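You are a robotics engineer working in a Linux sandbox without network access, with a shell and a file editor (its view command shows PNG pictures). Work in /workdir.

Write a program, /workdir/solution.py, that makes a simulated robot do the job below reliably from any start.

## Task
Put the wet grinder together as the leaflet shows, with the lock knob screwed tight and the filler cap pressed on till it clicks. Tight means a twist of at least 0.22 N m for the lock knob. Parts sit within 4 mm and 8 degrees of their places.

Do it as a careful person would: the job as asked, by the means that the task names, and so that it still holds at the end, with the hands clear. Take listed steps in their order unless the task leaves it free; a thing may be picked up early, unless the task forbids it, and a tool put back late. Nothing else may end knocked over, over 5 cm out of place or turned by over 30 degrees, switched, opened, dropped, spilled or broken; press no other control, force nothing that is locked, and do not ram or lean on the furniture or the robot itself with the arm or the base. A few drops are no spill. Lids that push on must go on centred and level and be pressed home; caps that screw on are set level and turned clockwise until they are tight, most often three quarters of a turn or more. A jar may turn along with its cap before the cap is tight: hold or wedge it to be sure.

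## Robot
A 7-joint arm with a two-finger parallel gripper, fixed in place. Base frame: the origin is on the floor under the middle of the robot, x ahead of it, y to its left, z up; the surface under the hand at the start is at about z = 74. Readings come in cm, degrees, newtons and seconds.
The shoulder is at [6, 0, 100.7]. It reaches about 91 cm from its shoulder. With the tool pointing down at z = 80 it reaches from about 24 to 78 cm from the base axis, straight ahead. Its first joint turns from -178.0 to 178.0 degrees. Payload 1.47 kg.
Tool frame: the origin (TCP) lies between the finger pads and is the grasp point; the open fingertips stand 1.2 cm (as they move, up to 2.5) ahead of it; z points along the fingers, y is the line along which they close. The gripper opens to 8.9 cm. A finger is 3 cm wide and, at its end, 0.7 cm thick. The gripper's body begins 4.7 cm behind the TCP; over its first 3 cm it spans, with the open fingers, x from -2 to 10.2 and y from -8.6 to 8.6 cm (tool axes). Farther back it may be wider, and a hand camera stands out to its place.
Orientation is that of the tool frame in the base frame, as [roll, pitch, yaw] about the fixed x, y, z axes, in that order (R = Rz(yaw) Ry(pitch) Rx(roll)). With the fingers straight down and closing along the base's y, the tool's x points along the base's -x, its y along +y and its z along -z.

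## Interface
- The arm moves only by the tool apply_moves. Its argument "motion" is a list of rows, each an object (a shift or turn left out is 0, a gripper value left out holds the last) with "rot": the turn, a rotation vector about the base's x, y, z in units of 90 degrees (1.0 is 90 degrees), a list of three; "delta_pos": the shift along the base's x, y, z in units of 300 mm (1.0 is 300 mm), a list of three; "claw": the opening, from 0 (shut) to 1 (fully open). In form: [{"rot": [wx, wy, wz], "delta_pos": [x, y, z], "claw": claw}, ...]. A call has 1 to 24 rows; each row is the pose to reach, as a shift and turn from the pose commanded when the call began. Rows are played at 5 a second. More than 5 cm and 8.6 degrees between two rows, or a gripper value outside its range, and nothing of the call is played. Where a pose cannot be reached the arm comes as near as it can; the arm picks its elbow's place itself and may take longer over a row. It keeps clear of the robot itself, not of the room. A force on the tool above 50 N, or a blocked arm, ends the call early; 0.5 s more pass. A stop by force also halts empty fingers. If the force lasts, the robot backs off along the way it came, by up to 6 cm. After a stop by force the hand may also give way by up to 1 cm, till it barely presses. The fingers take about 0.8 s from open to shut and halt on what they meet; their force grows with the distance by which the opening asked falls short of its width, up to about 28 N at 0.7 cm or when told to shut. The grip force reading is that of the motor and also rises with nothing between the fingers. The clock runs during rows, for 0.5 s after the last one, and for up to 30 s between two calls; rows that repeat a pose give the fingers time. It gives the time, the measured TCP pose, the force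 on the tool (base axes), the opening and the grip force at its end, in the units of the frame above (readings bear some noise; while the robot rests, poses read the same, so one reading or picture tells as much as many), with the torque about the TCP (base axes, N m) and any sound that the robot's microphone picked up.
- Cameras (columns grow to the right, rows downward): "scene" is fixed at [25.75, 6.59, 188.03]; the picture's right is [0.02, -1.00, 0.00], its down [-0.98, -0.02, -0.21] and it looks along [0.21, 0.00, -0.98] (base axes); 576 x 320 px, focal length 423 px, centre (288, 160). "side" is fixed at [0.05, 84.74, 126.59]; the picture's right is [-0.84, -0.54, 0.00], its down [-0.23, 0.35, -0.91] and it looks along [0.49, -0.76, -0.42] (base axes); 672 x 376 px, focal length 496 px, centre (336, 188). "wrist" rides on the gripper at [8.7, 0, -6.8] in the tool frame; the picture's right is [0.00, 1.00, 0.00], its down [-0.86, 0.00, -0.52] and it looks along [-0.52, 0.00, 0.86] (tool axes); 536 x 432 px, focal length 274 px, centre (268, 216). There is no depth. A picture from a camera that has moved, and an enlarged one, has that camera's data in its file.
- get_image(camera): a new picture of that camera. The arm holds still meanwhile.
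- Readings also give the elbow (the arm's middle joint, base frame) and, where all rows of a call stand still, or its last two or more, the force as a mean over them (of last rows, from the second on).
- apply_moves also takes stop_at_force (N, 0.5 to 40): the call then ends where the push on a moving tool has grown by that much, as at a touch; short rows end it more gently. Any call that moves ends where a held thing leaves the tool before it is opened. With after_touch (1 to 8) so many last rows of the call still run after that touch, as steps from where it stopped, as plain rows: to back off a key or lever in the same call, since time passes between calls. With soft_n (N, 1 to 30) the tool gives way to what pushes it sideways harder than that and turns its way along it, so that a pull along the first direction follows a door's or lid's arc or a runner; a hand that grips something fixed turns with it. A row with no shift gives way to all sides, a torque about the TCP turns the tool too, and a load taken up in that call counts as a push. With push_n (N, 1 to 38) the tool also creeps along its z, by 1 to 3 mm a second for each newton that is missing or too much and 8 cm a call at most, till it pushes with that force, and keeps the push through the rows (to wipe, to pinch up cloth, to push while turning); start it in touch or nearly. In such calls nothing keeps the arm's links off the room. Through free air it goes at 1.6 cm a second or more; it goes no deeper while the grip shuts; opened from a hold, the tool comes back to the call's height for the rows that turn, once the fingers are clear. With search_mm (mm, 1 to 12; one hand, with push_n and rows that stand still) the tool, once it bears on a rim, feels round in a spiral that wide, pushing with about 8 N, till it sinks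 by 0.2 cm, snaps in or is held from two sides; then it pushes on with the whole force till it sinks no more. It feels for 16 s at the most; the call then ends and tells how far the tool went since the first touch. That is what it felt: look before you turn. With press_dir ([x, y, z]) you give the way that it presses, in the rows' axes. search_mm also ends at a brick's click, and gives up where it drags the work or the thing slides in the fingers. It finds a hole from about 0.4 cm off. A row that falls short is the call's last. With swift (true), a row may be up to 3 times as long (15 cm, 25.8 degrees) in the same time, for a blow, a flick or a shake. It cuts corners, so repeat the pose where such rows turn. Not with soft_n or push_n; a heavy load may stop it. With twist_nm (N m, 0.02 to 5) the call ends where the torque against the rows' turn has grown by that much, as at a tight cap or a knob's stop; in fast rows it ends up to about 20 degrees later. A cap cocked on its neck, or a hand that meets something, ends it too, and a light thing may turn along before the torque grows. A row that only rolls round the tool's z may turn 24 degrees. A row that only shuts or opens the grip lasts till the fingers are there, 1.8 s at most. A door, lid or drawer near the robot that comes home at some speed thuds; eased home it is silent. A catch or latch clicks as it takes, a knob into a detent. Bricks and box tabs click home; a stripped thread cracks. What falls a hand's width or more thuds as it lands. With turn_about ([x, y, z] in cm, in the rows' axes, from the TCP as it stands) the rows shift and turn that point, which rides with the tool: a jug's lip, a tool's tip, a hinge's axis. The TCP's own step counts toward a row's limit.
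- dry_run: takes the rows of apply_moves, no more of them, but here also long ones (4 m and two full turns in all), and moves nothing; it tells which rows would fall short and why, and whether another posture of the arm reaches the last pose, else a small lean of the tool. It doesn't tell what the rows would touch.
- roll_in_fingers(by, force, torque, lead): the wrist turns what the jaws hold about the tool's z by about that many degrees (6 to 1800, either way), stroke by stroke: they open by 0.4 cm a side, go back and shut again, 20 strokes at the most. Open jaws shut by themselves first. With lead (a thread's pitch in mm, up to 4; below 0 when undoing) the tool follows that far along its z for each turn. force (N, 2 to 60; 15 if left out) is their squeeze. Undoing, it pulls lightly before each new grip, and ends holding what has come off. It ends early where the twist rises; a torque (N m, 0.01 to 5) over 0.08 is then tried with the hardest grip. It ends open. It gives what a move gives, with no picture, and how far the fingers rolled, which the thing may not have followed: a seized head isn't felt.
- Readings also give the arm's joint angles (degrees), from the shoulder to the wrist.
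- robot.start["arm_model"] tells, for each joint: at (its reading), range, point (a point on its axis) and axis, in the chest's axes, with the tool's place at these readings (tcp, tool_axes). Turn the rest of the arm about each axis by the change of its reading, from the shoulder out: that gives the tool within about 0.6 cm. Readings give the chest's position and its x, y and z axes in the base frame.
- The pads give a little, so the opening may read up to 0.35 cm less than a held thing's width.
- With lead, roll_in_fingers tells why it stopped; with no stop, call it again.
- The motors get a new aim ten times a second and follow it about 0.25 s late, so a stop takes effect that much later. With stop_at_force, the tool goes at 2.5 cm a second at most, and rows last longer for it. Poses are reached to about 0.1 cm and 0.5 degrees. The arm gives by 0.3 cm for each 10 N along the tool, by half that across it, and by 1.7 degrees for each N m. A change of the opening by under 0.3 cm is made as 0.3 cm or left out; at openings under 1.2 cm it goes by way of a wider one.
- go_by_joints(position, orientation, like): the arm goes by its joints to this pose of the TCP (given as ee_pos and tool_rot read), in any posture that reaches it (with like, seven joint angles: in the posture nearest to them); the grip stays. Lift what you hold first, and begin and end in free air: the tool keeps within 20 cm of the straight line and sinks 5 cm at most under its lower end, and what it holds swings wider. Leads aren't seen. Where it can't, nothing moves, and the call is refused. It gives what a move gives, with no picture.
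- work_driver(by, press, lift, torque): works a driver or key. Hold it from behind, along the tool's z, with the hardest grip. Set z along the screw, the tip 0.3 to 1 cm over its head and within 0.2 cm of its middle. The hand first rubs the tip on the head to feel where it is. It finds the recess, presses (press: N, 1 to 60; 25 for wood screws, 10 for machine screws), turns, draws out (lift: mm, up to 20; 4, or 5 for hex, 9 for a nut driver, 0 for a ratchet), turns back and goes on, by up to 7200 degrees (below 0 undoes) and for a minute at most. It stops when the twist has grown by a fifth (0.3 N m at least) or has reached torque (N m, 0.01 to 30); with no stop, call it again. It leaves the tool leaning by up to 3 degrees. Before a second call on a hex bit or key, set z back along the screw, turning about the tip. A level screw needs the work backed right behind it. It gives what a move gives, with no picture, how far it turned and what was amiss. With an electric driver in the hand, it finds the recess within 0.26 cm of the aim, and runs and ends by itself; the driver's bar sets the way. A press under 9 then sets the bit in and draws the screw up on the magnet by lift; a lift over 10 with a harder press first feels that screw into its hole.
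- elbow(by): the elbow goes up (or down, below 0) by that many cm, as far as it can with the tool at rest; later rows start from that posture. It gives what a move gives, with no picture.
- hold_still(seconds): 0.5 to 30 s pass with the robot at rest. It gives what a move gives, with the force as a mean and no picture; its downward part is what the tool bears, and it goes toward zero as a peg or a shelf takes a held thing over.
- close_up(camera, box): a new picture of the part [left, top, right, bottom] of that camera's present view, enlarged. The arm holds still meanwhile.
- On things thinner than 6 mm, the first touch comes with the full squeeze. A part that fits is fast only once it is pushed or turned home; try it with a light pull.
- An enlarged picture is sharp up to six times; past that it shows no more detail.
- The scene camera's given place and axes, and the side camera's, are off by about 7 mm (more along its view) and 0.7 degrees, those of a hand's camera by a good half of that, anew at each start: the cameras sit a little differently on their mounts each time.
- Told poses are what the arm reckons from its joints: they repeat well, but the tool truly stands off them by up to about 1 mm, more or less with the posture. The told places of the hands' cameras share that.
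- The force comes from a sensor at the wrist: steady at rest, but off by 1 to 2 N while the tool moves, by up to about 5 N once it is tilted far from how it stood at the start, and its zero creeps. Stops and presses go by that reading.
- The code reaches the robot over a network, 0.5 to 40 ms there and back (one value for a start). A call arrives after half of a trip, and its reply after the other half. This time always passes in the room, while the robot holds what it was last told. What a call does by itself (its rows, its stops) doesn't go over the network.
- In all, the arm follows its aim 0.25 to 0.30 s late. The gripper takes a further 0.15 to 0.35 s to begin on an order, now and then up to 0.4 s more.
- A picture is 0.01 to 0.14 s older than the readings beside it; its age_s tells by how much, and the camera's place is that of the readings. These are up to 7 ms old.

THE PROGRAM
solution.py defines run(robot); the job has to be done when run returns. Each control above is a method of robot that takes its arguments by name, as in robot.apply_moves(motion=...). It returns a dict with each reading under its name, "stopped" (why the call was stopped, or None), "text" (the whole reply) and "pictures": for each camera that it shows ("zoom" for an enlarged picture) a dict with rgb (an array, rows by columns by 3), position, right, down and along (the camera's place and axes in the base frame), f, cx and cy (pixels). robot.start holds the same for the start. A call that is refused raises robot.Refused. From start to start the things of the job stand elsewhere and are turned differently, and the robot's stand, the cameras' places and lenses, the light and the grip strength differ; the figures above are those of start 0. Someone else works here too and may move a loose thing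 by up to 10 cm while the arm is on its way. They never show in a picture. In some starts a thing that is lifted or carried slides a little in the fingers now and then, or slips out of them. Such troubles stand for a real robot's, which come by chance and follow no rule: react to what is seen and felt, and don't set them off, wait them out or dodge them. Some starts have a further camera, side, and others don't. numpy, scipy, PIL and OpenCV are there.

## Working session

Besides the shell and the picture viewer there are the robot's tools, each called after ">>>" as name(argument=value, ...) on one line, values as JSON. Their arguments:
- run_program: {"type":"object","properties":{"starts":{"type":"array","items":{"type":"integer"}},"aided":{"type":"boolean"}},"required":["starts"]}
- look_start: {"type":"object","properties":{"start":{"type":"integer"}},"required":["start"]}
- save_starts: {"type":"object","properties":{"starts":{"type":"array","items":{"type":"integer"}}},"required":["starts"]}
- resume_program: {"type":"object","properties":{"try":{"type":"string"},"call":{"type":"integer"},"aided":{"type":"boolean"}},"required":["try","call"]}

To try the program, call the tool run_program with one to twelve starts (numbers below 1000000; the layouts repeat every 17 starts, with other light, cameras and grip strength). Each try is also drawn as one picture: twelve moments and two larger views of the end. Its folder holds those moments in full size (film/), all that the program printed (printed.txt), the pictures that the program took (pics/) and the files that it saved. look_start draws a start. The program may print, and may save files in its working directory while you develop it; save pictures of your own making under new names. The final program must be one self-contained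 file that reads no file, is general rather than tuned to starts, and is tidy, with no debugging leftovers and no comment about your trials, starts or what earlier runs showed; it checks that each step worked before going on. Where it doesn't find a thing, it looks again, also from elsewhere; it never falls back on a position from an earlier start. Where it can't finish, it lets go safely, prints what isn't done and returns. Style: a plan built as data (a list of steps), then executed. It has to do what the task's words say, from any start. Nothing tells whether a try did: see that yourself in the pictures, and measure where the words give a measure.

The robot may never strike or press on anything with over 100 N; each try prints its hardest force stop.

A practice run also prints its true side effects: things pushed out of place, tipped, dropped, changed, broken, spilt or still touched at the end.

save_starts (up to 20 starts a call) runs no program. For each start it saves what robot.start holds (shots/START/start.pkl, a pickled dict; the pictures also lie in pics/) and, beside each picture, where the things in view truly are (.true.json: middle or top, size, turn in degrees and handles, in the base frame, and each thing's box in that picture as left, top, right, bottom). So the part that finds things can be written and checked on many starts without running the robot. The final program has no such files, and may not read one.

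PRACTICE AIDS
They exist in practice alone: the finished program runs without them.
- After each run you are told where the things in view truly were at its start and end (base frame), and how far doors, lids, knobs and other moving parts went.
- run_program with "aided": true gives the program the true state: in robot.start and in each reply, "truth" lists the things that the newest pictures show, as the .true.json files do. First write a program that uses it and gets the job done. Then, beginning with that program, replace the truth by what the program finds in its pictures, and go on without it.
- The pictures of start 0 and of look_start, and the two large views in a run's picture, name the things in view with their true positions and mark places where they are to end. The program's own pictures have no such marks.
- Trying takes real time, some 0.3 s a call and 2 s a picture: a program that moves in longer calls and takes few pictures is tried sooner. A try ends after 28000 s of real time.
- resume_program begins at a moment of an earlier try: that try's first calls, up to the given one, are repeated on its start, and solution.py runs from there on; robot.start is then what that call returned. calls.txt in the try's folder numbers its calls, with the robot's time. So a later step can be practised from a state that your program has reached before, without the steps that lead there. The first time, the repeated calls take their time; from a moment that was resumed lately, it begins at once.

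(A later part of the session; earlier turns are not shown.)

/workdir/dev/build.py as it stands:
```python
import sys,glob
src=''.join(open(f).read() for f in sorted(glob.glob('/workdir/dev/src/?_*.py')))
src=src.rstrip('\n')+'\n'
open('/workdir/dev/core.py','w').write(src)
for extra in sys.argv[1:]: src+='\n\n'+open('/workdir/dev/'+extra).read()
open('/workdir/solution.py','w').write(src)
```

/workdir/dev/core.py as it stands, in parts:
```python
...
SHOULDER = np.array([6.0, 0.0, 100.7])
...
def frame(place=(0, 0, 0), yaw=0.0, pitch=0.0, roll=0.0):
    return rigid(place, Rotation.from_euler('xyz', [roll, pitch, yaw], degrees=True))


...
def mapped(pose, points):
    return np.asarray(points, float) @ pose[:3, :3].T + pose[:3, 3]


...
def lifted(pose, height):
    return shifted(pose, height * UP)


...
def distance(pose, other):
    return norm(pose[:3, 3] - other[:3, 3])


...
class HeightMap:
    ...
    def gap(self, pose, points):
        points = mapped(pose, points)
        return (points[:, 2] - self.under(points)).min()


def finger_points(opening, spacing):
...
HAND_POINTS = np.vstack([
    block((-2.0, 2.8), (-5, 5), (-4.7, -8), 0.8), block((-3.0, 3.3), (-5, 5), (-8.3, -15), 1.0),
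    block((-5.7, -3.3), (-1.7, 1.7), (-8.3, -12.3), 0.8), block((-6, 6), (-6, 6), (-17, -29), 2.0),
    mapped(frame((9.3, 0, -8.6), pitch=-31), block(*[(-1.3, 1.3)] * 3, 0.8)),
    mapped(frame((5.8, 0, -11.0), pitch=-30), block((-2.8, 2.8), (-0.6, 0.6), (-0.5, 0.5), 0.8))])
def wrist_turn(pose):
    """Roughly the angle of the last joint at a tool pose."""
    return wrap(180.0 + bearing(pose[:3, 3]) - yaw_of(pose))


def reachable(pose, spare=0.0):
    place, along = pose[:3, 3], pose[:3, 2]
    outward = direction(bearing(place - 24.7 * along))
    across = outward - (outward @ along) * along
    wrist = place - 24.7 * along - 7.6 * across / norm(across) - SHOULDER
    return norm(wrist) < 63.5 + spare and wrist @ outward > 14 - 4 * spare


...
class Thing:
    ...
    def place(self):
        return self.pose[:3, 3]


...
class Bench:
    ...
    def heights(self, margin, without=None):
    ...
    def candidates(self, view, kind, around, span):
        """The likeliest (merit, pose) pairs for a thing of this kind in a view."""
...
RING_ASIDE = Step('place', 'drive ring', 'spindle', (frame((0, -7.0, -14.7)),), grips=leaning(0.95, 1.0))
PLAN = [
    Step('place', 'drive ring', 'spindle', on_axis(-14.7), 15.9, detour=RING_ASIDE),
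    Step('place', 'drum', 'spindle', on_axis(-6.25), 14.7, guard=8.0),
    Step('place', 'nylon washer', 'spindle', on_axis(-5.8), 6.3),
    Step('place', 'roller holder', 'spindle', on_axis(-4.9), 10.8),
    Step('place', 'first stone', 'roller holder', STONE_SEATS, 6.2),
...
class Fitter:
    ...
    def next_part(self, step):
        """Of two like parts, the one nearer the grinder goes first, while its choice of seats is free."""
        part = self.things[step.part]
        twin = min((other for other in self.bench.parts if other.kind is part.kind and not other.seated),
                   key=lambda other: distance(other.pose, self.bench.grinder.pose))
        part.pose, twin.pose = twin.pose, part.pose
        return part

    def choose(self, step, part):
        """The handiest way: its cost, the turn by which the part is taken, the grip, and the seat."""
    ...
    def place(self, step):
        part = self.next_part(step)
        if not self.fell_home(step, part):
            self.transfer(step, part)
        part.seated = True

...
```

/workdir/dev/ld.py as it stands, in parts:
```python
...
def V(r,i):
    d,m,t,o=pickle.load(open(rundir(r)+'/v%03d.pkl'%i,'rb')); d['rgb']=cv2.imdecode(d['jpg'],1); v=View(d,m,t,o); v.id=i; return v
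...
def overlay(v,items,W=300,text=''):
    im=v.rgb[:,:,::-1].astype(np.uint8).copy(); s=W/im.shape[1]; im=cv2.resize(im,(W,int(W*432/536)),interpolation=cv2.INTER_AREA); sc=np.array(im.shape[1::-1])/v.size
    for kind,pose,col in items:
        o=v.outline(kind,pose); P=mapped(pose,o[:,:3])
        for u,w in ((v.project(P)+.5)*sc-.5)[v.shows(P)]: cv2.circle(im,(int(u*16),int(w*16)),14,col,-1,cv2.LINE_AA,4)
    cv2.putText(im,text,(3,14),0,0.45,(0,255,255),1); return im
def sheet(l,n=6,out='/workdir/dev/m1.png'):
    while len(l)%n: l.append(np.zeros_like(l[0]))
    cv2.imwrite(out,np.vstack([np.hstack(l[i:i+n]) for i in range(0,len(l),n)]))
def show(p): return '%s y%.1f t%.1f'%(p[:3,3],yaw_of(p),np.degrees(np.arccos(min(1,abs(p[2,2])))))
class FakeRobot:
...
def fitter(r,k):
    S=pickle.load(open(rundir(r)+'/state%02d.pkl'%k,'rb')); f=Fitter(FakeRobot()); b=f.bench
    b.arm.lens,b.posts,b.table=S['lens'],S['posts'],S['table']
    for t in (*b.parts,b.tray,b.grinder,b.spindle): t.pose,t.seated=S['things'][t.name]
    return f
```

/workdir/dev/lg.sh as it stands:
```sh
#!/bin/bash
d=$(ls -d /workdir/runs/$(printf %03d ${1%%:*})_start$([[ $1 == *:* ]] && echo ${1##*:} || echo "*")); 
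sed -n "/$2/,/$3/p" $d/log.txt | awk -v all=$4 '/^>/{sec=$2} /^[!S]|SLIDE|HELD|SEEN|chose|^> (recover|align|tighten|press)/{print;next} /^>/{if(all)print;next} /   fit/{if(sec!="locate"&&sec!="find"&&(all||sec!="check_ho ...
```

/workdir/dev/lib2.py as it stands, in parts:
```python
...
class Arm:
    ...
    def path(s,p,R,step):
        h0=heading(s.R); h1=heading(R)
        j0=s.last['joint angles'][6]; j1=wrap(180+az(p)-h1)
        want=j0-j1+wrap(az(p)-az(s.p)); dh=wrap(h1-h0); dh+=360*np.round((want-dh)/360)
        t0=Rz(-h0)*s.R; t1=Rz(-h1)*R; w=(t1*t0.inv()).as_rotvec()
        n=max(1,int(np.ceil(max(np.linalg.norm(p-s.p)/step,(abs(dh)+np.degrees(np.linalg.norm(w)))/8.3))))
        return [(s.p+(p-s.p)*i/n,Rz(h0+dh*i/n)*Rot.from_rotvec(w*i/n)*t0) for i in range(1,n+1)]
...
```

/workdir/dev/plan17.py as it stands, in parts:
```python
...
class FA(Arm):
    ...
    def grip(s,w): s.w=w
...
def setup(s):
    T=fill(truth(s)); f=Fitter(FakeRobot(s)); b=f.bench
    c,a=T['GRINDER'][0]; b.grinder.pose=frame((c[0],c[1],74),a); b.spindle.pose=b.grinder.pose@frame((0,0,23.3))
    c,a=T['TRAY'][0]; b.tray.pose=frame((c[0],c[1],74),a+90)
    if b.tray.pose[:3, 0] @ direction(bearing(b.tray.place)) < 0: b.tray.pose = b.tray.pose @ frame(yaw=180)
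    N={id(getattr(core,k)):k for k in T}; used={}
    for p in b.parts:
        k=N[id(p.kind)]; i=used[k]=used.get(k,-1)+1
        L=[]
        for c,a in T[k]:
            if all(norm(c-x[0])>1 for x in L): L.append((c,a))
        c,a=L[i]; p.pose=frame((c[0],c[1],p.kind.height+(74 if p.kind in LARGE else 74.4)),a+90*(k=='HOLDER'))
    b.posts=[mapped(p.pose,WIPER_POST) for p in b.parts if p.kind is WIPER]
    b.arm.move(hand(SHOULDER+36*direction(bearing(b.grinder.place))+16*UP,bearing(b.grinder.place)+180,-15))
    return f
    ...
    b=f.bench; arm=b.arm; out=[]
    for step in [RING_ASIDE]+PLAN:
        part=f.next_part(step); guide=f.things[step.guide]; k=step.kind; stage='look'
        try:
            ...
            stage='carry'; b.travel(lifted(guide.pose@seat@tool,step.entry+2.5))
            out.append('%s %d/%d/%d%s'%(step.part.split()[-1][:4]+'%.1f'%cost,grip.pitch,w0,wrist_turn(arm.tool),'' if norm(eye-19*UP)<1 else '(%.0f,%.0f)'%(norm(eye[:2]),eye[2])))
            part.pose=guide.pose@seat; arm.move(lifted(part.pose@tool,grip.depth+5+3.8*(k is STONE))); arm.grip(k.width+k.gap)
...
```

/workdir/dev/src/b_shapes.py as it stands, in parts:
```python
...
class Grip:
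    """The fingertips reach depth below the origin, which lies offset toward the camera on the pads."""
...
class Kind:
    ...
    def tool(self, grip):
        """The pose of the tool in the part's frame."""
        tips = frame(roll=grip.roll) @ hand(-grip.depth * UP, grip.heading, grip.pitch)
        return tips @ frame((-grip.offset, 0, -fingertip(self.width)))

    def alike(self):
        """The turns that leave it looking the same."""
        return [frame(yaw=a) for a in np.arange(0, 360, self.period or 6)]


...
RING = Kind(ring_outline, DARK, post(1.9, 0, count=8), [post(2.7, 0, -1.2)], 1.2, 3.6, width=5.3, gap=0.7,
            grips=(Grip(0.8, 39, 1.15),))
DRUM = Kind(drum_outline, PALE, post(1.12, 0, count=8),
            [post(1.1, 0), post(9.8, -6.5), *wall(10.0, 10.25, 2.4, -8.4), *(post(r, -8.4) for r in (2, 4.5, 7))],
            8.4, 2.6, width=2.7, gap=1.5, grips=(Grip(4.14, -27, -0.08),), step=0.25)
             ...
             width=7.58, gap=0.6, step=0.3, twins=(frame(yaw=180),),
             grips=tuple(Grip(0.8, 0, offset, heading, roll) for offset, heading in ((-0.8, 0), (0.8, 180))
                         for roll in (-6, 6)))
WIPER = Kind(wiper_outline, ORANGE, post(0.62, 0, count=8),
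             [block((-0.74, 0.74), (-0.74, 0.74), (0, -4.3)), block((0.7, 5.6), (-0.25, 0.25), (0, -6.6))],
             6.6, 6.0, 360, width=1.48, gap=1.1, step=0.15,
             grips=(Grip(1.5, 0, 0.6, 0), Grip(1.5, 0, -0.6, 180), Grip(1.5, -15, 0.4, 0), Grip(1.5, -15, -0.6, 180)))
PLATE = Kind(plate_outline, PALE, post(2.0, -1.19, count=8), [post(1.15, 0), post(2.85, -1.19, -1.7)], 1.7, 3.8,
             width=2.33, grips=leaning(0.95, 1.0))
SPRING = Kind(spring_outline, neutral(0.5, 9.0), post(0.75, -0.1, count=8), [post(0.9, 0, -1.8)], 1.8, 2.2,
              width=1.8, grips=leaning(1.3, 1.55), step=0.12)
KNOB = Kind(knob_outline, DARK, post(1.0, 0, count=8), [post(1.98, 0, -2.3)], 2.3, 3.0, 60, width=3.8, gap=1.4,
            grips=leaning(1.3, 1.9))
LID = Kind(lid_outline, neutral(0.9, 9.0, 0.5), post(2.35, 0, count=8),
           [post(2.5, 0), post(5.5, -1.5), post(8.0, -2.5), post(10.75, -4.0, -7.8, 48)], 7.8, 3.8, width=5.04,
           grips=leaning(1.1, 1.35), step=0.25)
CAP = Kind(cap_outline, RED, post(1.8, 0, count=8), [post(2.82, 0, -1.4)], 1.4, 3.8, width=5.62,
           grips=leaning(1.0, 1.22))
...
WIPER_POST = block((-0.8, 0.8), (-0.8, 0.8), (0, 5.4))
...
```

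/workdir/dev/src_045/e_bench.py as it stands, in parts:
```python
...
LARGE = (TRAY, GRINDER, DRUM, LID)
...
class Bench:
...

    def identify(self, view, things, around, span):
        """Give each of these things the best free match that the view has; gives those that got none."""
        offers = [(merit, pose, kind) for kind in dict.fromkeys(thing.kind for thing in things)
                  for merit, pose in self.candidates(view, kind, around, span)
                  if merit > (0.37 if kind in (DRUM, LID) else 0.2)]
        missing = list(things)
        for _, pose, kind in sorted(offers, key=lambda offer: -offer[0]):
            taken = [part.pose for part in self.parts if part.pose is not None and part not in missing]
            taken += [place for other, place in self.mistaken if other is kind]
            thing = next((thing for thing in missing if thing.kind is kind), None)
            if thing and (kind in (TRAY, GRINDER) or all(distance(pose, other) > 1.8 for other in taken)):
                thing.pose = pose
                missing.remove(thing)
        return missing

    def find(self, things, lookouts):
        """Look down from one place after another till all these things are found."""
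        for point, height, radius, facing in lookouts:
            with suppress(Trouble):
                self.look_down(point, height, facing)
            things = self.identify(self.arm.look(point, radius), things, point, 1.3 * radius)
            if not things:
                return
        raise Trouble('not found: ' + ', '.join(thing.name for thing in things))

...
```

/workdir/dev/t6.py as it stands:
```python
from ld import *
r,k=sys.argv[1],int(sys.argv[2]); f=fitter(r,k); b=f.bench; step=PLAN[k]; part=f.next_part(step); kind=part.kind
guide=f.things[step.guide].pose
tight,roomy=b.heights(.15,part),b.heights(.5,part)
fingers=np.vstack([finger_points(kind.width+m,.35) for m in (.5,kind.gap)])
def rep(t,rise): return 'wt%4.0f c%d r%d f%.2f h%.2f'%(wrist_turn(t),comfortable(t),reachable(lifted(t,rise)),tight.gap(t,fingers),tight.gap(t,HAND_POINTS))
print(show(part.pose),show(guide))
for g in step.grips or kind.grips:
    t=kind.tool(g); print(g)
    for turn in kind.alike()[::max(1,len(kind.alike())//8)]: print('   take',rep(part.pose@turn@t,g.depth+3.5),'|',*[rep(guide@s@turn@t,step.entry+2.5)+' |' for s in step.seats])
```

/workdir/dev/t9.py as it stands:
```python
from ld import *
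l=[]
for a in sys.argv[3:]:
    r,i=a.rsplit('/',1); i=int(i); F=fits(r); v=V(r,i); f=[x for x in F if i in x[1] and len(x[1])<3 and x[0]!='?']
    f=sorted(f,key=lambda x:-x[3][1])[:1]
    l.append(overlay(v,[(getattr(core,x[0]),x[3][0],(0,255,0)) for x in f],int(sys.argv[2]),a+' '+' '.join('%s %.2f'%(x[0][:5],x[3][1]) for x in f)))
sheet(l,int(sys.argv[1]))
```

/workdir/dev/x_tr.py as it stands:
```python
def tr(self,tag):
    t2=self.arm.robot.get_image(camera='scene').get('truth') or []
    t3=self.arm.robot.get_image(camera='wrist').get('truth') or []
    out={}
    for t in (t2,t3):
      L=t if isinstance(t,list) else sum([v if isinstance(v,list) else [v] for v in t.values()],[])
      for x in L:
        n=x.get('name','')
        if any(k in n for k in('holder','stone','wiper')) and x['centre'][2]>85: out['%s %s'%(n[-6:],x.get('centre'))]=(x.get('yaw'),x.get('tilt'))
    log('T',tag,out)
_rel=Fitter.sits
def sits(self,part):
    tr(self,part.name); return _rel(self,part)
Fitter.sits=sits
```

```bash
cd /workdir/dev; ./lg.sh 44:6 "STEP 6" "lift second" | cut -c1-200 | head -24; python t9.py 4 400 44:6/66 44:6/68 44:6/69 44:6/70 44:6/71 44:6/67 44:6/64 44:6/65
```

```text
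STEP 6 place first wiper robot
 chose 2.16 0.0 Grip(depth=1.5,pitch=0,offset=-0.6,heading=180) -180.0
 fit WIPER [61] [49.22 16.07 80.96] y-44.6 t0.0 d [0.02 0. 0.01] q0.98
 fit WIPER [60,61] [49.19 16.11 80.91] y-44.5 t0.0 d [-0.01 -0.01 -0.04] q0.73
 414.4 2 [49.66,15.68,81.86] [-179.9,-0.2,-44.5] F [0.1,-0.2,-0.2] M [0.05,-0.01,0.02] w 1.52 21.6
 fit WIPER [62] [49.25 16.04 81.02] y-44.6 t1.1 d [ 0.05 -0.09 0.12] q0.89
 HELD first wiper pick [-0.64 0. 0.95] seen-held (([ 0.1 , 0.03,-0.12]),([-0.12, 1.06, 0.09]))
 fit HOLDER [63] [33.79 29.67 92.39] y-133.3 t0.0 d [ 0. 0.02 -0. ] q0.73
 439.6 24 {sf: 6.0} [36.68,32.74,92.33] [-179.9,-0.2,46.7] F [0.2,-0.5,1.3] M [-0.01,0.02,0.03] w 1.48 22.1 stopped in row 24: FORCE
 fit WIPER [65] [36.28 32.31 91.4 ] y46.3 t0.0 d [-0.04 0.02 0.01] q0.91
 SEEN True lk 0.70
STEP 7 place second wiper robot
 chose 2.06 0.0 Grip(depth=1.5,pitch=0,offset=0.6,heading=0) 0.0
 fit WIPER [68] [54.91 10.45 80.97] y137.3 t0.0 d [ 0.01 -0.02 -0. ] q0.68
 fit WIPER [67,68] [54.87 10.5 80.88] y137.4 t0.0 d [-0.02 -0.02 -0.09] q0.52
 462.5 2 [54.46,10.96,81.88] [-179.8,0.1,-42.5] F [0.1,-0.3,-0.2] M [0.05,0.03,0.02] w 1.52 22.4
 fit WIPER [69] [54.87 10.57 80.93] y136.2 t1.0 d [-0.05 0.02 0.05] q0.57
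 HELD second wiper pick [0.62 0. 1. ] seen-held (([-0.05, 0.02,-0.05]),([0.31,0.81,1.34]))
```

View /workdir/dev/m1.png

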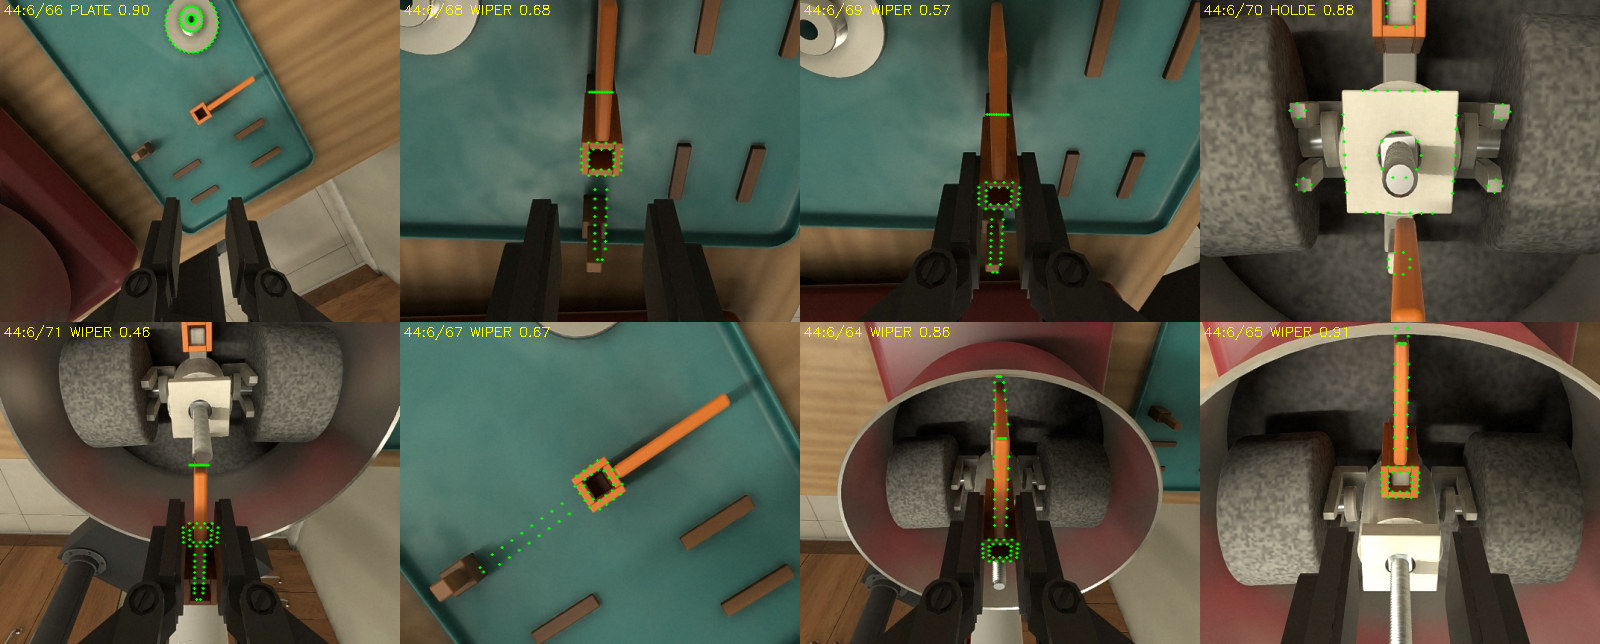

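```bash
cd /workdir/dev; python - <<'EOF'
p='src/b_shapes.py'; s=open(p).read()
s=s.replace("""             grips=tuple(Grip(0.8, 0, offset, heading, roll) for offset, heading in ((-0.8, 0), (0.8, 180))
                         for roll in (-6, 6)))""","""             grips=tuple(Grip(0.8, *way, roll) for way in ((0, -0.8, 0), (-8, -0.8, 0), (-15, -0.8, 0), (5, 0.8, 180))
                         for roll in (-6, 6)))""")
s=s.replace("6.6, 6.0, 360, width=1.48, gap=1.1, step=0.15,","6.6, 6.0, 360, width=1.48, gap=1.1, step=0.15, twins=tuple(frame(yaw=a) for a in (90, 180, 270)),")
open(p,'w').write(s)
p='plan17.py'; s=open(p).read()
s=s.replace("b.posts=[mapped(p.pose,WIPER_POST) for p in b.parts if p.kind is WIPER]","b.posts=[lifted(p.pose,74-p.place[2]) for p in b.parts if p.kind is WIPER]")
s=s.replace("for step in [RING_ASIDE]+PLAN:","for step in [RING_ASIDE]+[x for x in PLAN if x.action=='place']:").replace("k=step.kind;","k=part.kind;")
s=s.replace("%s %d/%d/%d%s'%(step.part.split()[-1][:4]+'%.1f'%cost,grip.pitch,w0,wrist_turn(arm.tool),","%s/%d%s'%(step.part.split()[-1][:4]+'%.1f'%cost,grip.pitch,")
open(p,'w').write(s)
EOF
python build.py; python t6.py 44:8 4 | cut -c1-150; time python plan17.py
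```

```text
[38.74 18.75 78.29] y-47.6 t0.0 [29.39 37.37 92.4 ] y-131.4 t0.0
Grip(depth=0.8, pitch=0, offset=-0.8, heading=0, roll=-6)
   take wt-101 c1 r1 f0.23 h-7.64 | wt -87 c1 r1 f-2.29 h2.50 | wt -87 c1 r1 f0.21 h2.38 | wt 106 c1 r1 f-2.29 h2.79 | wt 106 c1 r1 f0.21 h2.65 |
Grip(depth=0.8, pitch=0, offset=-0.8, heading=0, roll=6)
   take wt-101 c1 r1 f2.55 h-6.26 | wt -87 c1 r1 f0.21 h2.38 | wt -87 c1 r1 f-2.29 h2.79 | wt 106 c1 r1 f0.21 h2.65 | wt 106 c1 r1 f-2.29 h2.79 |
Grip(depth=0.8, pitch=-8, offset=-0.8, heading=0, roll=-6)
   take wt-102 c1 r1 f0.17 h-3.88 | wt -87 c1 r1 f-2.71 h-0.96 | wt -87 c1 r1 f-0.74 h2.46 | wt 106 c1 r1 f-2.71 h-0.96 | wt 106 c1 r1 f-0.77 h2.76 |
Grip(depth=0.8, pitch=-8, offset=-0.8, heading=0, roll=6)
   take wt-102 c1 r1 f2.49 h5.79 | wt -87 c1 r1 f-0.74 h2.46 | wt -87 c1 r1 f-2.71 h-0.96 | wt 106 c1 r1 f-0.77 h2.76 | wt 106 c1 r1 f-2.71 h-0.96 |
Grip(depth=0.8, pitch=-15, offset=-0.8, heading=0, roll=-6)
   take wt-102 c1 r1 f0.06 h3.58 | wt -88 c1 r1 f-3.19 h-1.25 | wt -88 c1 r1 f-1.36 h-0.10 | wt 106 c1 r1 f-3.19 h-1.09 | wt 106 c1 r1 f-1.36 h-0.10 |
Grip(depth=0.8, pitch=-15, offset=-0.8, heading=0, roll=6)
   take wt-102 c1 r1 f2.35 h3.58 | wt -88 c1 r1 f-1.36 h-0.10 | wt -88 c1 r1 f-3.19 h-1.09 | wt 106 c1 r1 f-1.36 h-0.10 | wt 106 c1 r1 f-3.19 h-1.25 |
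Grip(depth=0.8, pitch=5, offset=0.8, heading=180, roll=-6)
   take wt  78 c1 r1 f0.21 h2.94 | wt  93 c1 r1 f-2.68 h-0.93 | wt  93 c1 r1 f-0.28 h0.23 | wt -74 c1 r1 f-2.66 h-0.93 | wt -74 c1 r1 f-0.28 h0.71 |
Grip(depth=0.8, pitch=5, offset=0.8, heading=180, roll=6)
   take wt  78 c1 r1 f2.53 h2.94 | wt  93 c1 r1 f-0.28 h0.23 | wt  93 c1 r1 f-2.66 h-0.93 | wt -74 c1 r1 f-0.28 h0.71 | wt -74 c1 r1 f-2.32 h-0.93 |
0 ring1.0/0 ring0.6/39 drum5.0/-27 wash0.5/0 hold0.2/0 ston3.4/0 ston3.8/0 wipe2.4/0 wipe2.8/0 plat0.0/0 spri0.0/0 knob0.9/0 lid0.0/0 cap2.9/0
1 ring0.9/0 ring0.5/39 drum5.0/-27 wash2.0/0 hold0.3/0 ston3.3/0 ston3.9/0 wipe2.5/0 wipe2.9/0 plat0.0/0 spri0.0/0 knob1.1/0 lid2.0/-10 cap3.6/-10
2 ring0.9/0 ring0.5/39 drum5.0/-27 wash0.7/0 hold0.3/0 ston3.7/0 ston3.8/0 wipe2.1/0 wipe2.8/0 plat0.0/0 spri0.0/0 knob0.7/0 lid2.0/-10 cap4.0/-10
3 ring1.1/0 ring0.6/39 drum5.0/-27 wash0.6/0 hold0.3/0 ston3.1/0 ston3.8/0 wipe2.7/0 wipe2.8/0 plat0.0/0 spri0.0/0 knob1.2/0 lid6.1/-30 cap3.6/-10
4 ring1.1/0 ring0.6/39 drum5.0/-27 wash0.5/0 hold0.3/0 ston3.5/0 ston3.8/0 wipe2.3/0 wipe2.8/0 plat0.1/0 spri0.0/0 knob2.3/-10 lid4.1/-20 cap5.6/-20
5 ring0.3/0 ring0.6/39 drum5.0/-27 wash6.4/-20 hold0.3/0 ston3.6/0 ston3.8/0 wipe2.2/0 wipe2.8/0 plat2.6/-10 spri0.0/0 **lock knob choose** lid2.0/-10 **filler cap choose**
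6 ring0.9/0 ring0.5/39 drum5.0/-27 wash0.7/0 hold0.3/0 ston3.7/0 ston3.8/0 wipe2.2/0 wipe2.8/0 plat0.0/0 spri0.0/0 knob0.8/0 lid4.0/-20 cap3.8/-10
7 ring1.0/0 ring0.6/39 drum5.0/-27 wash0.5/0 hold0.2/0 ston3.4/0 ston3.8/0 wipe2.4/0 wipe2.7/0 plat0.0/0 spri0.0/0 knob0.9/0 lid4.0/-20 cap3.8/-10
8 ring0.9/0 ring0.6/39 drum5.0/-27 wash1.1/0 hold0.2/0 **first stone choose** ston3.7/0 wipe2.4/0 wipe2.7/0 plat0.0/0 spri0.0/0 knob3.0/0 lid4.0/-20 cap7.9/-30
9 ring1.1/0 ring0.6/39 drum5.0/-27 wash1.9/0 hold0.2/0 ston3.5/0 ston3.8/0 wipe2.3/0 wipe2.7/0 plat0.0/0 spri0.0/0 knob0.9/0 lid2.0/-10 cap1.5/0
10 ring1.1/0 ring0.6/39 drum5.0/-27 wash0.4/0 hold0.3/0 ston3.6/0 ston3.8/0 wipe2.2/0 wipe2.8/0 plat0.0/0 spri0.1/0 knob0.5/0 lid0.0/0 cap1.7/0
11 ring1.0/0 ring0.6/39 drum5.0/-27 wash2.0/0 hold0.3/0 ston3.5/0 ston3.8/0 wipe2.3/0 wipe2.8/0 plat0.0/0 spri0.0/0 knob0.9/0 lid4.0/-20 cap4.1/-10
12 ring1.0/0 ring0.6/39 drum5.0/-27 wash0.5/0 hold0.3/0 ston3.5/0 ston3.8/0 wipe2.3/0 wipe2.8/0 plat0.0/0 spri0.0/0 knob0.9/0 lid2.0/-10 cap3.8/-10
13 ring0.4/0 ring0.6/39 drum5.0/-27 wash2.7/-10 hold0.2/0 ston3.6/0 ston3.7/0 wipe2.2/0 wipe2.7/0 plat0.5/0 spri0.0/0 knob2.2/-10 lid4.0/-20 cap4.5/-20
14 ring0.8/0 ring0.6/39 drum5.0/-27 wash1.2/0 hold0.3/0 ston3.3/0 ston3.8/0 wipe2.5/0 wipe2.8/0 plat0.6/0 spri0.0/0 knob0.5/0 lid6.0/-30 cap4.3/-20
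15 ring1.0/0 ring0.6/39 drum5.0/-27 wash1.3/0 hold0.3/0 ston3.5/0 ston3.9/0 wipe2.3/0 wipe2.9/0 plat0.0/0 spri0.0/0 knob0.9/0 lid0.0/0 cap3.8/-10
16 ring1.0/0 ring0.6/39 drum5.0/-27 wash2.0/0 hold0.3/0 ston3.6/0 ston3.8/0 wipe2.2/0 wipe2.8/0 plat0.0/0 spri0.0/0 knob0.8/0 lid4.0/-20 cap3.8/-10
real	0m47.054s
user	0m46.054s
sys	0m0.801s
```

```bash
cd /workdir/dev; python - <<'EOF'
p='src/b_shapes.py'; s=open(p).read()
s=s.replace("""             grips=tuple(Grip(0.8, *way, roll) for way in ((0, -0.8, 0), (-8, -0.8, 0), (-15, -0.8, 0), (5, 0.8, 180))
                         for roll in (-6, 6)))""","""             grips=tuple(Grip(*way, roll) for way in ((0.8, 0, -0.8, 0), (0.6, 0, 0.8, 180)) for roll in (-6, 6)))""")
open(p,'w').write(s)
EOF
python build.py; python plan17.py 8; python - <<'EOF'
import sys; sys.path.insert(0,'/workdir/dev')
from ld import *
import plan17
f=fitter('44:5',8); b=f.bench
for t in (b.tray,b.grinder,*b.parts): print(t.name,show(t.pose),'r%.1f'%norm(t.place[:2]-SHOULDER[:2]))
g=plan17.setup(5)
print([(t.name,t.place[:2]) for t in g.bench.parts if t.kind in(KNOB,CAP)])
for t in f.bench.parts:
    if t.kind in (PLATE,SPRING): t.pose=b.spindle.pose; t.seated=True
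for n in ('lock knob','filler cap'):
    p=f.things[n]; k=p.kind; tight=b.heights(.15,p); fingers=np.vstack([finger_points(k.width+m,.35) for m in (.5,k.gap)])
    for gr in k.grips:
        print(n,gr.pitch,[(int(wrist_turn(t)),int(reachable(t))+int(reachable(lifted(t,gr.depth+3.5))),round(float(tight.gap(t,fingers)),1),round(float(tight.gap(t,HAND_POINTS)),1)) for t in [p.pose@x@k.tool(gr) for x in k.alike()[::max(1,len(k.alike())//6)]]])
EOF
```

```text
8 ring0.9/0 ring0.6/39 drum5.0/-27 wash1.1/0 hold0.2/0 ston8.0/0 ston3.5/0 wipe2.4/0 wipe2.7/0 plat0.0/0 spri0.0/0 knob3.0/0 lid4.0/-20 cap7.9/-30
tray [59.86 18.05 74.  ] y44.6 t0.0 r56.8
grinder [32.83 30.9  74.01] y45.0 t0.0 r40.9
drive ring [32.83 30.9  82.61] y-87.0 t0.0 r40.9
drum [32.83 30.9  91.06] y-129.0 t0.0 r40.9
nylon washer [32.82 30.89 91.51] y-105.0 t0.0 r40.9
roller holder [32.83 30.92 92.41] y-140.1 t0.0 r40.9
first stone [36.88 26.88 88.31] y-45.1 t0.0 r40.9
second stone [28.91 35.14 88.31] y132.3 t0.0 r42.0
first wiper [35.58 33.24 91.41] y39.5 t0.0 r44.5
second wiper [30.06 28.61 91.41] y-140.1 t0.0 r37.4
pressure plate [63.92 14.56 76.25] y-0.0 t0.0 r59.7
spring [66.54 23.32 76.09] y0.0 t0.0 r64.9
lock knob [68.19 33.05 76.59] y45.6 t0.0 r70.4
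lid [30.63 68.35 81.8 ] y0.0 t0.0 r72.6
filler cap [74.65 26.07 75.72] y0.0 t0.0 r73.4
[('lock knob', array([68.2, 33.1])), ('filler cap', array([74.6, 26.1]))]
lock knob 0.0 [(162, 2, 0.9, 7.1), (102, 2, 0.2, 6.4), (42, 2, 0.2, 4.4), (-17, 2, 0.9, -1.8), (-77, 2, 0.2, 4.4), (-137, 2, 0.2, 6.4)]
lock knob -10 [(162, 0, 0.8, 5.0), (102, 0, 0.0, 4.1), (42, 2, 0.3, 4.9), (-17, 2, 0.8, 2.2), (-77, 2, 0.3, 4.9), (-137, 0, 0.0, 4.1)]
lock knob -20 [(162, 0, 0.7, 0.3), (102, 0, -0.1, 3.6), (42, 2, 0.6, 6.3), (-17, 2, 0.7, 6.3), (-77, 2, 0.5, 6.8), (-137, 0, -0.1, 3.6)]
lock knob -30 [(162, 0, 0.6, -5.5), (102, 0, -1.0, -0.5), (42, 2, 0.6, 3.5), (-17, 2, 0.6, 5.5), (-77, 2, 0.6, 6.4), (-137, 0, -1.0, -1.0)]
lock knob 15 [(162, 2, 0.7, 6.3), (102, 2, 0.4, 6.7), (42, 0, -0.0, 1.7), (-17, 0, 0.7, -8.3), (-77, 0, -0.0, 2.3), (-137, 2, 0.4, 6.3)]
filler cap 0.0 [(-159, 0, -0.5, 5.6), (140, 0, -0.3, 6.3), (80, 0, -0.5, 5.6), (20, 0, -0.5, 1.7), (-39, 0, -0.3, -2.1), (-99, 0, -0.5, 5.6)]
filler cap -10 [(-159, 0, 0.3, 5.3), (140, 0, -0.2, 4.2), (80, 0, -0.6, 5.3), (20, 2, -0.2, 5.4), (-39, 2, -0.4, 1.4), (-98, 0, -0.5, 5.5)]
filler cap -20 [(-159, 0, -0.0, 1.0), (140, 0, -0.1, 0.6), (80, 0, -1.0, 2.8), (20, 2, 0.1, 6.4), (-39, 2, -0.5, 5.5), (-99, 0, -0.5, 5.5)]
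filler cap -30 [(-159, 0, -1.3, -5.1), (140, 0, 0.2, -7.2), (81, 0, -1.7, 2.2), (20, 2, 0.2, 5.3), (-39, 2, -0.6, 4.9), (-99, 0, -0.6, 4.9)]
filler cap 15 [(-159, 2, -0.1, 6.4), (140, 2, -0.5, 5.5), (80, 0, -0.5, 5.5), (20, 0, 0.0, -3.1), (-39, 0, -0.2, -7.6), (-99, 0, -0.8, 2.8)]
```

```bash
cd /workdir/dev; cat > t10.py <<'EOF'
from ld import *
import plan17
def rest(f,k0):
    b=f.bench; out=[]
    for step in PLAN[k0:]:
        if step.action!='place': continue
        part=f.next_part(step); c,turn,grip,seat=f.choose(step,part)
        out.append('%s %.1f/%d'%(step.part.split()[-1][:4],c,grip.pitch)); part.pose=f.things[step.guide].pose@seat; part.seated=True
    return ' '.join(out)
print(rest(fitter('44:5',8),9))
g=plan17.setup(5); print(show(g.bench.tray.pose),show(g.bench.grinder.pose))
for s in range(17):
    b=plan17.setup(s).bench
    print(s,[(p.name[-4:],*mapped(inv(b.tray.pose),p.place)[:2].round(1).tolist()) for p in b.parts if p.kind in(KNOB,CAP,RING)],'r%.0f'%norm(b.parts[-1].place[:2]-SHOULDER[:2]))
EOF
python t10.py
```

```text
plat 0.0/0 spri 0.0/0 knob 2.0/0 lid 2.0/-10 cap 5.5/-20
[54.78 16.86 74.  ] y41.0 t0.0 [32.84 30.94 74.  ] y45.0 t0.0
0 [('ring', 8.9, 5.6), ('knob', 16.4, 5.1), (' cap', 16.2, -4.4)] r64
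1 [('ring', 9.0, 5.5), ('knob', 16.5, 5.0), (' cap', 16.2, -4.5)] r58
2 [('ring', 9.0, 5.4), ('knob', 16.5, 5.0), (' cap', 16.2, -4.6)] r74
3 [('ring', 9.0, 5.4), ('knob', 16.5, 5.0), (' cap', 16.1, -4.5)] r67
4 [('ring', 9.0, 5.5), ('knob', 16.5, 4.9), (' cap', 16.2, -4.5)] r76
5 [('ring', 13.2, 3.4), ('knob', 20.8, 3.5), (' cap', 21.0, -6.0)] r73
6 [('ring', 8.9, 5.5), ('knob', 16.4, 5.1), (' cap', 16.2, -4.5)] r73
7 [('ring', 9.0, 5.5), ('knob', 16.5, 5.0), (' cap', 16.2, -4.5)] r68
8 [('ring', 10.2, 4.9), ('knob', 17.6, 4.0), (' cap', 16.8, -5.5)] r70
9 [('ring', 8.9, 5.7), ('knob', 16.4, 5.5), (' cap', 16.5, -4.0)] r69
10 [('ring', 8.6, 6.0), ('knob', 16.1, 6.0), (' cap', 16.4, -3.5)] r67
11 [('ring', 9.0, 5.5), ('knob', 16.5, 5.0), (' cap', 16.2, -4.5)] r70
12 [('ring', 9.1, 5.5), ('knob', 16.6, 4.9), (' cap', 16.2, -4.6)] r64
13 [('ring', 6.0, 4.2), ('knob', 13.5, 3.5), (' cap', 13.0, -6.0)] r75
14 [('ring', 8.3, 4.9), ('knob', 15.8, 4.9), (' cap', 16.1, -4.6)] r68
15 [('ring', 9.0, 5.4), ('knob', 16.5, 4.9), (' cap', 16.2, -4.6)] r65
16 [('ring', 9.1, 5.5), ('knob', 16.5, 4.9), (' cap', 16.3, -4.5)] r73
```

```bash
cd /workdir/dev; cat > t11.py <<'EOF'
from ld import *
r=sys.argv[1]; b=Fitter(FakeRobot()).bench; L=[]
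for i in map(int,sys.argv[2:]):
    v=V(r,i); c=v.camera; p=c[:3,3]+c[:3,2]*(74-c[2,3])/c[2,2]
    offers=sorted(b.candidates(v,LID,p,58),key=lambda o:-o[0])[:3]
    print(i,c[:3,3],[('%.2f'%m,q[:2,3].round(1).tolist()) for m,q in offers])
    L.append(overlay(v,[(LID,q,col) for (m,q),col in zip(offers,((0,255,0),(0,0,255)))],400,str(i)))
sheet(L,3)
EOF
python t11.py 44:4 2 3 4 5 6 7
```

```text
2 [ 50.07  23.66 121.92] [('0.14', [61.7, 21.1]), ('0.09', [40.8, 9.6]), ('0.07', [27.2, 5.3])]
3 [ 42.67  40.99 122.01] [('0.45', [35.9, 72.6]), ('0.15', [60.7, 24.0]), ('0.09', [69.1, 51.7])]
4 [ 50.94   2.45 122.01] [('0.15', [61.8, 17.5]), ('0.10', [55.8, 25.4]), ('0.07', [73.5, 39.6])]
5 [ 19.11  43.07 122.02] [('0.08', [21.5, 8.4]), ('0.07', [60.1, 52.4]), ('0.07', [-1.0, 36.4])]
6 [ 61.23  23.59 121.96] [('0.16', [63.6, 21.1]), ('0.11', [75.5, 60.3]), ('0.10', [70.1, 50.6])]
7 [ 40.24  55.26 122.  ] [('0.40', [36.2, 71.9]), ('0.18', [60.4, 26.4]), ('0.12', [80.7, 50.9])]
```

View /workdir/dev/m1.png

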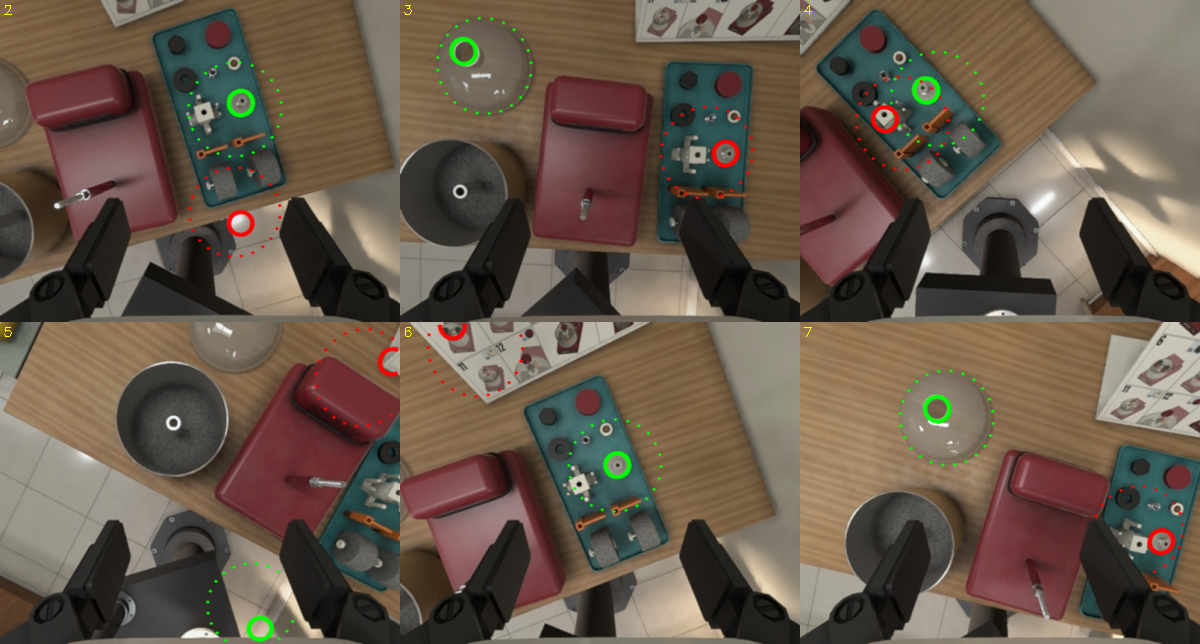

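```bash
cd /workdir/dev; python - <<'EOF'
p='src/e_bench.py'; s=open(p).read()
old=s[s.index("    def identify("):s.index("    def find(")]
new='''    def vacant(self, kind, pose, missing):
        """Whether a thing of this kind could stand at a pose, given where the others are."""
        if any(other is kind and distance(pose, wrong) < 1.8 for other, wrong in self.mistaken):
            return False
        others = [thing for thing in (self.tray, self.grinder, *self.parts)
                  if thing.pose is not None and thing not in missing]
        if kind in (DRUM, LID):
            return all(norm((pose - other.pose)[:2, 3]) > 18 for other in others if other.kind in LARGE)
        return kind in LARGE or all(distance(pose, other.pose) > 1.8 for other in others if other.kind not in LARGE)

    def identify(self, view, things, around, span):
        """Give each of these things the best free match that the view has; gives those that got none."""
        offers = [(merit, pose, kind) for kind in dict.fromkeys(thing.kind for thing in things)
                  for merit, pose in self.candidates(view, kind, around, span)
                  if merit > (0.25 if kind in (DRUM, LID) else 0.2)]
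        missing = list(things)
        for _, pose, kind in sorted(offers, key=lambda offer: (offer[2] in (DRUM, LID), -offer[0])):
            thing = next((thing for thing in missing if thing.kind is kind), None)
            if thing and self.vacant(kind, pose, missing):
                thing.pose = pose
                missing.remove(thing)
        return missing

'''
s=s.replace(old,new); open(p,'w').write(s)
EOF
STOP=7 python resume.py 44:7 4 x_tr.py
```

```text
runs/044_start7 148 602
```

>>> resume_program(try="runs/044_start7", call=148, aided=true)

```text
start 7: the program ran to its end; ended at 526 s after 165 calls; force stops 0; side effects: none; picture: runs/047_start7/film.png
truly, at the start (base frame, cm): wet grinder middle [52.1, 11.5, 85.6], turned -87.0 degrees; drive ring middle [64.0, -9.8, 75.0], turned -91.0 degrees; grinder drum middle [45.3, 40.8, 79.4], turned -89.0 degrees; nylon washer middle [63.8, -21.3, 75.4], turned -91.0 degrees; roller holder middle [54.9, -11.1, 77.3], turned -91.0 degrees; roller stone middle [40.0, -9.7, 78.2], turned -91.0 degrees; batter wiper middle [47.0, -10.2, 77.7], turned 179.0 degrees; roller stone middle [39.8, -19.0, 78.2], turned -91.0 degrees; batter wiper middle [46.8, -18.2, 77.7], turned 179.0 degrees; pressure plate middle [55.3, -20.3, 75.2], turned -91.0 degrees; steel spring middle [63.4, -16.1, 75.3], turned -91.0 degrees; drum lid middle [70.3, 41.2, 77.9], turned -76.0 degrees; lock knob middle [71.5, -10.4, 75.5], turned -91.0 degrees; filler cap middle [71.0, -19.9, 75.1], turned -91.0 degrees; teal tray middle [54.9, -15.1, 76.7], turned -91.0 degrees
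truly, at the end (base frame, cm): wet grinder middle [52.1, 11.5, 85.6], turned -87.0 degrees; grinder drum middle [47.2, 11.2, 88.1], turned -129.0 degrees; roller holder middle [47.1, 11.3, 89.4], turned -89.0 degrees; roller stone middle [47.4, 6.2, 88.3], turned -87.0 degrees; batter wiper middle [53.1, 11.5, 88.1], turned -89.0 degrees; roller stone middle [47.1, 16.4, 88.3], turned 93.0 degrees; batter wiper middle [41.1, 11.2, 88.1], turned 91.0 degrees; pressure plate middle [55.3, -20.3, 75.2], turned -91.0 degrees; drum lid middle [70.3, 41.2, 77.9], turned -76.0 degrees; lock knob middle [71.5, -10.4, 75.5], turned -91.0 degrees; filler cap middle [71.0, -19.9, 75.1], turned -91.0 degrees; teal tray middle [54.9, -15.1, 76.7], turned -91.0 degrees
place first stone: it slipped out of the fingers
Giving up: stop.  Not done: align roller holder, place pressure plate, place spring, place lock knob, tighten lock knob, place lid, place filler cap, press filler cap
```

```bash
cd /workdir/runs/047_start7; grep -E '^T |chose|^!|SEEN|SLIDE' log.txt | sed -e 's/, /,/g' | cut -c1-290
```

```text
  chose 3.39 0.0 Grip(depth=0.8,pitch=0,offset=-0.8,heading=0,roll=6) 90.0
! sight it slipped out of the fingers lk 0.24
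! transfer it slipped out of the fingers lk 0.24
  chose 3.38 0.0 Grip(depth=0.8,pitch=0,offset=-0.8,heading=0,roll=6) 90.0
T first stone {'holder [47.2,11.3,89.4]': (-87.0,0),' stone [47.4,6.1,88.3]': (-87.0,6)}
  SEEN True lk 0.30
  chose 3.77 0.0 Grip(depth=0.8,pitch=0,offset=-0.8,heading=0,roll=6) -90.0
T second stone {'holder [47.2,11.3,89.4]': (-88.0,0),' stone [47.4,6.2,88.3]': (-87.0,6),' stone [47.1,16.4,88.3]': (93.0,6)}
  SEEN True lk 0.33
  chose 2.41 0.0 Grip(depth=1.5,pitch=0,offset=-0.6,heading=180,roll=0.0) -180.0
T first wiper {'holder [47.1,11.3,89.4]': (-89.0,0),' stone [47.4,6.2,88.3]': (-87.0,6),' wiper [53.1,11.5,88.1]': (-89.0,2),' stone [47.1,16.4,88.3]': (93.0,6)}
  SEEN True lk 0.65
  chose 2.76 0.0 Grip(depth=1.5,pitch=0,offset=0.6,heading=0,roll=0.0) 0.0
T second wiper {'holder [47.1,11.3,89.4]': (-89.0,0),' stone [47.4,6.2,88.3]': (-87.0,6),' wiper [53.1,11.5,88.1]': (-89.0,2),' stone [47.1,16.4,88.3]': (93.0,6),' wiper [41.1,11.2,88.1]': (91.0,2)}
  SEEN True lk 0.42
```

```bash
cd /workdir/dev; ./lg.sh 47 "STEP 4" "recover" 1 | sed -n '/chose/,$p' | tail -12 | cut -c1-220;  ./lg.sh 47 "STEP 4" "STEP 6" | grep -E "w 7\.[3-6]|HELD" | cut -c1-170
```

```text
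 290.5 2 [39.85,-9.54,84.07] [174.2,0.0,89.1] F [0.2,-0.3,0.3] M [0.04,0.02,0.0] w 8.2 0.0 
 294.5 17 {sf: 5} [39.89,-9.51,79.04] [174.2,0.0,89.1] F [0.2,-0.4,-0.1] M [0.03,0.02,0.0] w 8.2 0.0 
 296.6 2 [39.87,-9.51,79.04] [174.2,0.0,89.0] F [0.0,-0.3,0.2] M [0.03,0.02,0.0] w 7.56 27.4
 fit STONE [4] [ 39.92 -10.29 78.18] y-91.1 t0.5 d [-0.03 0.04 0.02] q0.82
 HELD first stone pick [-0.82 0. 0.88] seen-held (([ 0.04,-0.02,-0.03]),([-0. , 0.45, 0.18]))
> lift first stone
 299.8 8 [39.68,-9.49,81.67] [174.8,0.0,88.8] F [-7.1,2.1,5.7] M [0.12,0.32,-0.03] w 6.76 26.7 
> sight roller holder
 300.9 9 [39.93,-9.46,86.85] [173.9,0.0,88.9] F [0.3,-0.3,0.3] M [0.03,0.05,-0.01] w 5.56 1.5 stopped in row 3: the held thing left the tool
! sight it slipped out of the fingers lk 0.24
! transfer it slipped out of the fingers lk 0.24
> recover
 296.6 2 [39.87,-9.51,79.04] [174.2,0.0,89.0] F [0.0,-0.3,0.2] M [0.03,0.02,0.0] w 7.56 27.4
 HELD first stone pick [-0.82 0. 0.88] seen-held (([ 0.04,-0.02,-0.03]),([-0. , 0.45, 0.18]))
 330.5 2 [39.85,-9.06,79.08] [174.0,0.1,89.0] F [0.3,-0.2,0.1] M [0.03,0.02,-0.01] w 7.56 27.3
 HELD first stone pick [-0.77 0. 0.9 ] seen-held (([ 0.05,-0.03,-0. ]),([0. ,0.63,0.14]))
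 350.8 24 {sf: 4.0} [47.31,6.32,91.07] [179.8,0.2,92.9] F [0.4,-0.4,-5.1] M [0.08,0.05,0.0] w 7.56 27.4 
 353.8 12 {sf: 4.0} [47.33,6.28,89.19] [179.8,0.2,92.9] F [0.3,-0.2,-5.2] M [0.08,0.03,-0.01] w 7.56 27.2 stopped in row 12: FORCE
 386.4 2 [39.68,-18.86,79.03] [174.0,-0.1,88.5] F [0.2,-0.3,0.0] M [0.05,0.01,0.0] w 7.56 27.4
 HELD second stone pick [-0.79 0. 0.88] seen-held (([ 0.05,-0.01,-0.02]),([-0. , 0.63,-0.35]))
 416.4 24 {sf: 4.0} [46.98,16.23,90.96] [-179.9,-0.2,-87.7] F [0.2,-0.2,-5.2] M [-0.01,0.02,-0.01] w 7.56 27.6 
 419.2 11 {sf: 4.0} [47.01,16.22,89.2] [-180.0,-0.2,-87.7] F [0.1,-0.4,-4.8] M [0.01,0.02,-0.01] w 7.56 27.9 stopped in row 11: FORCE
```

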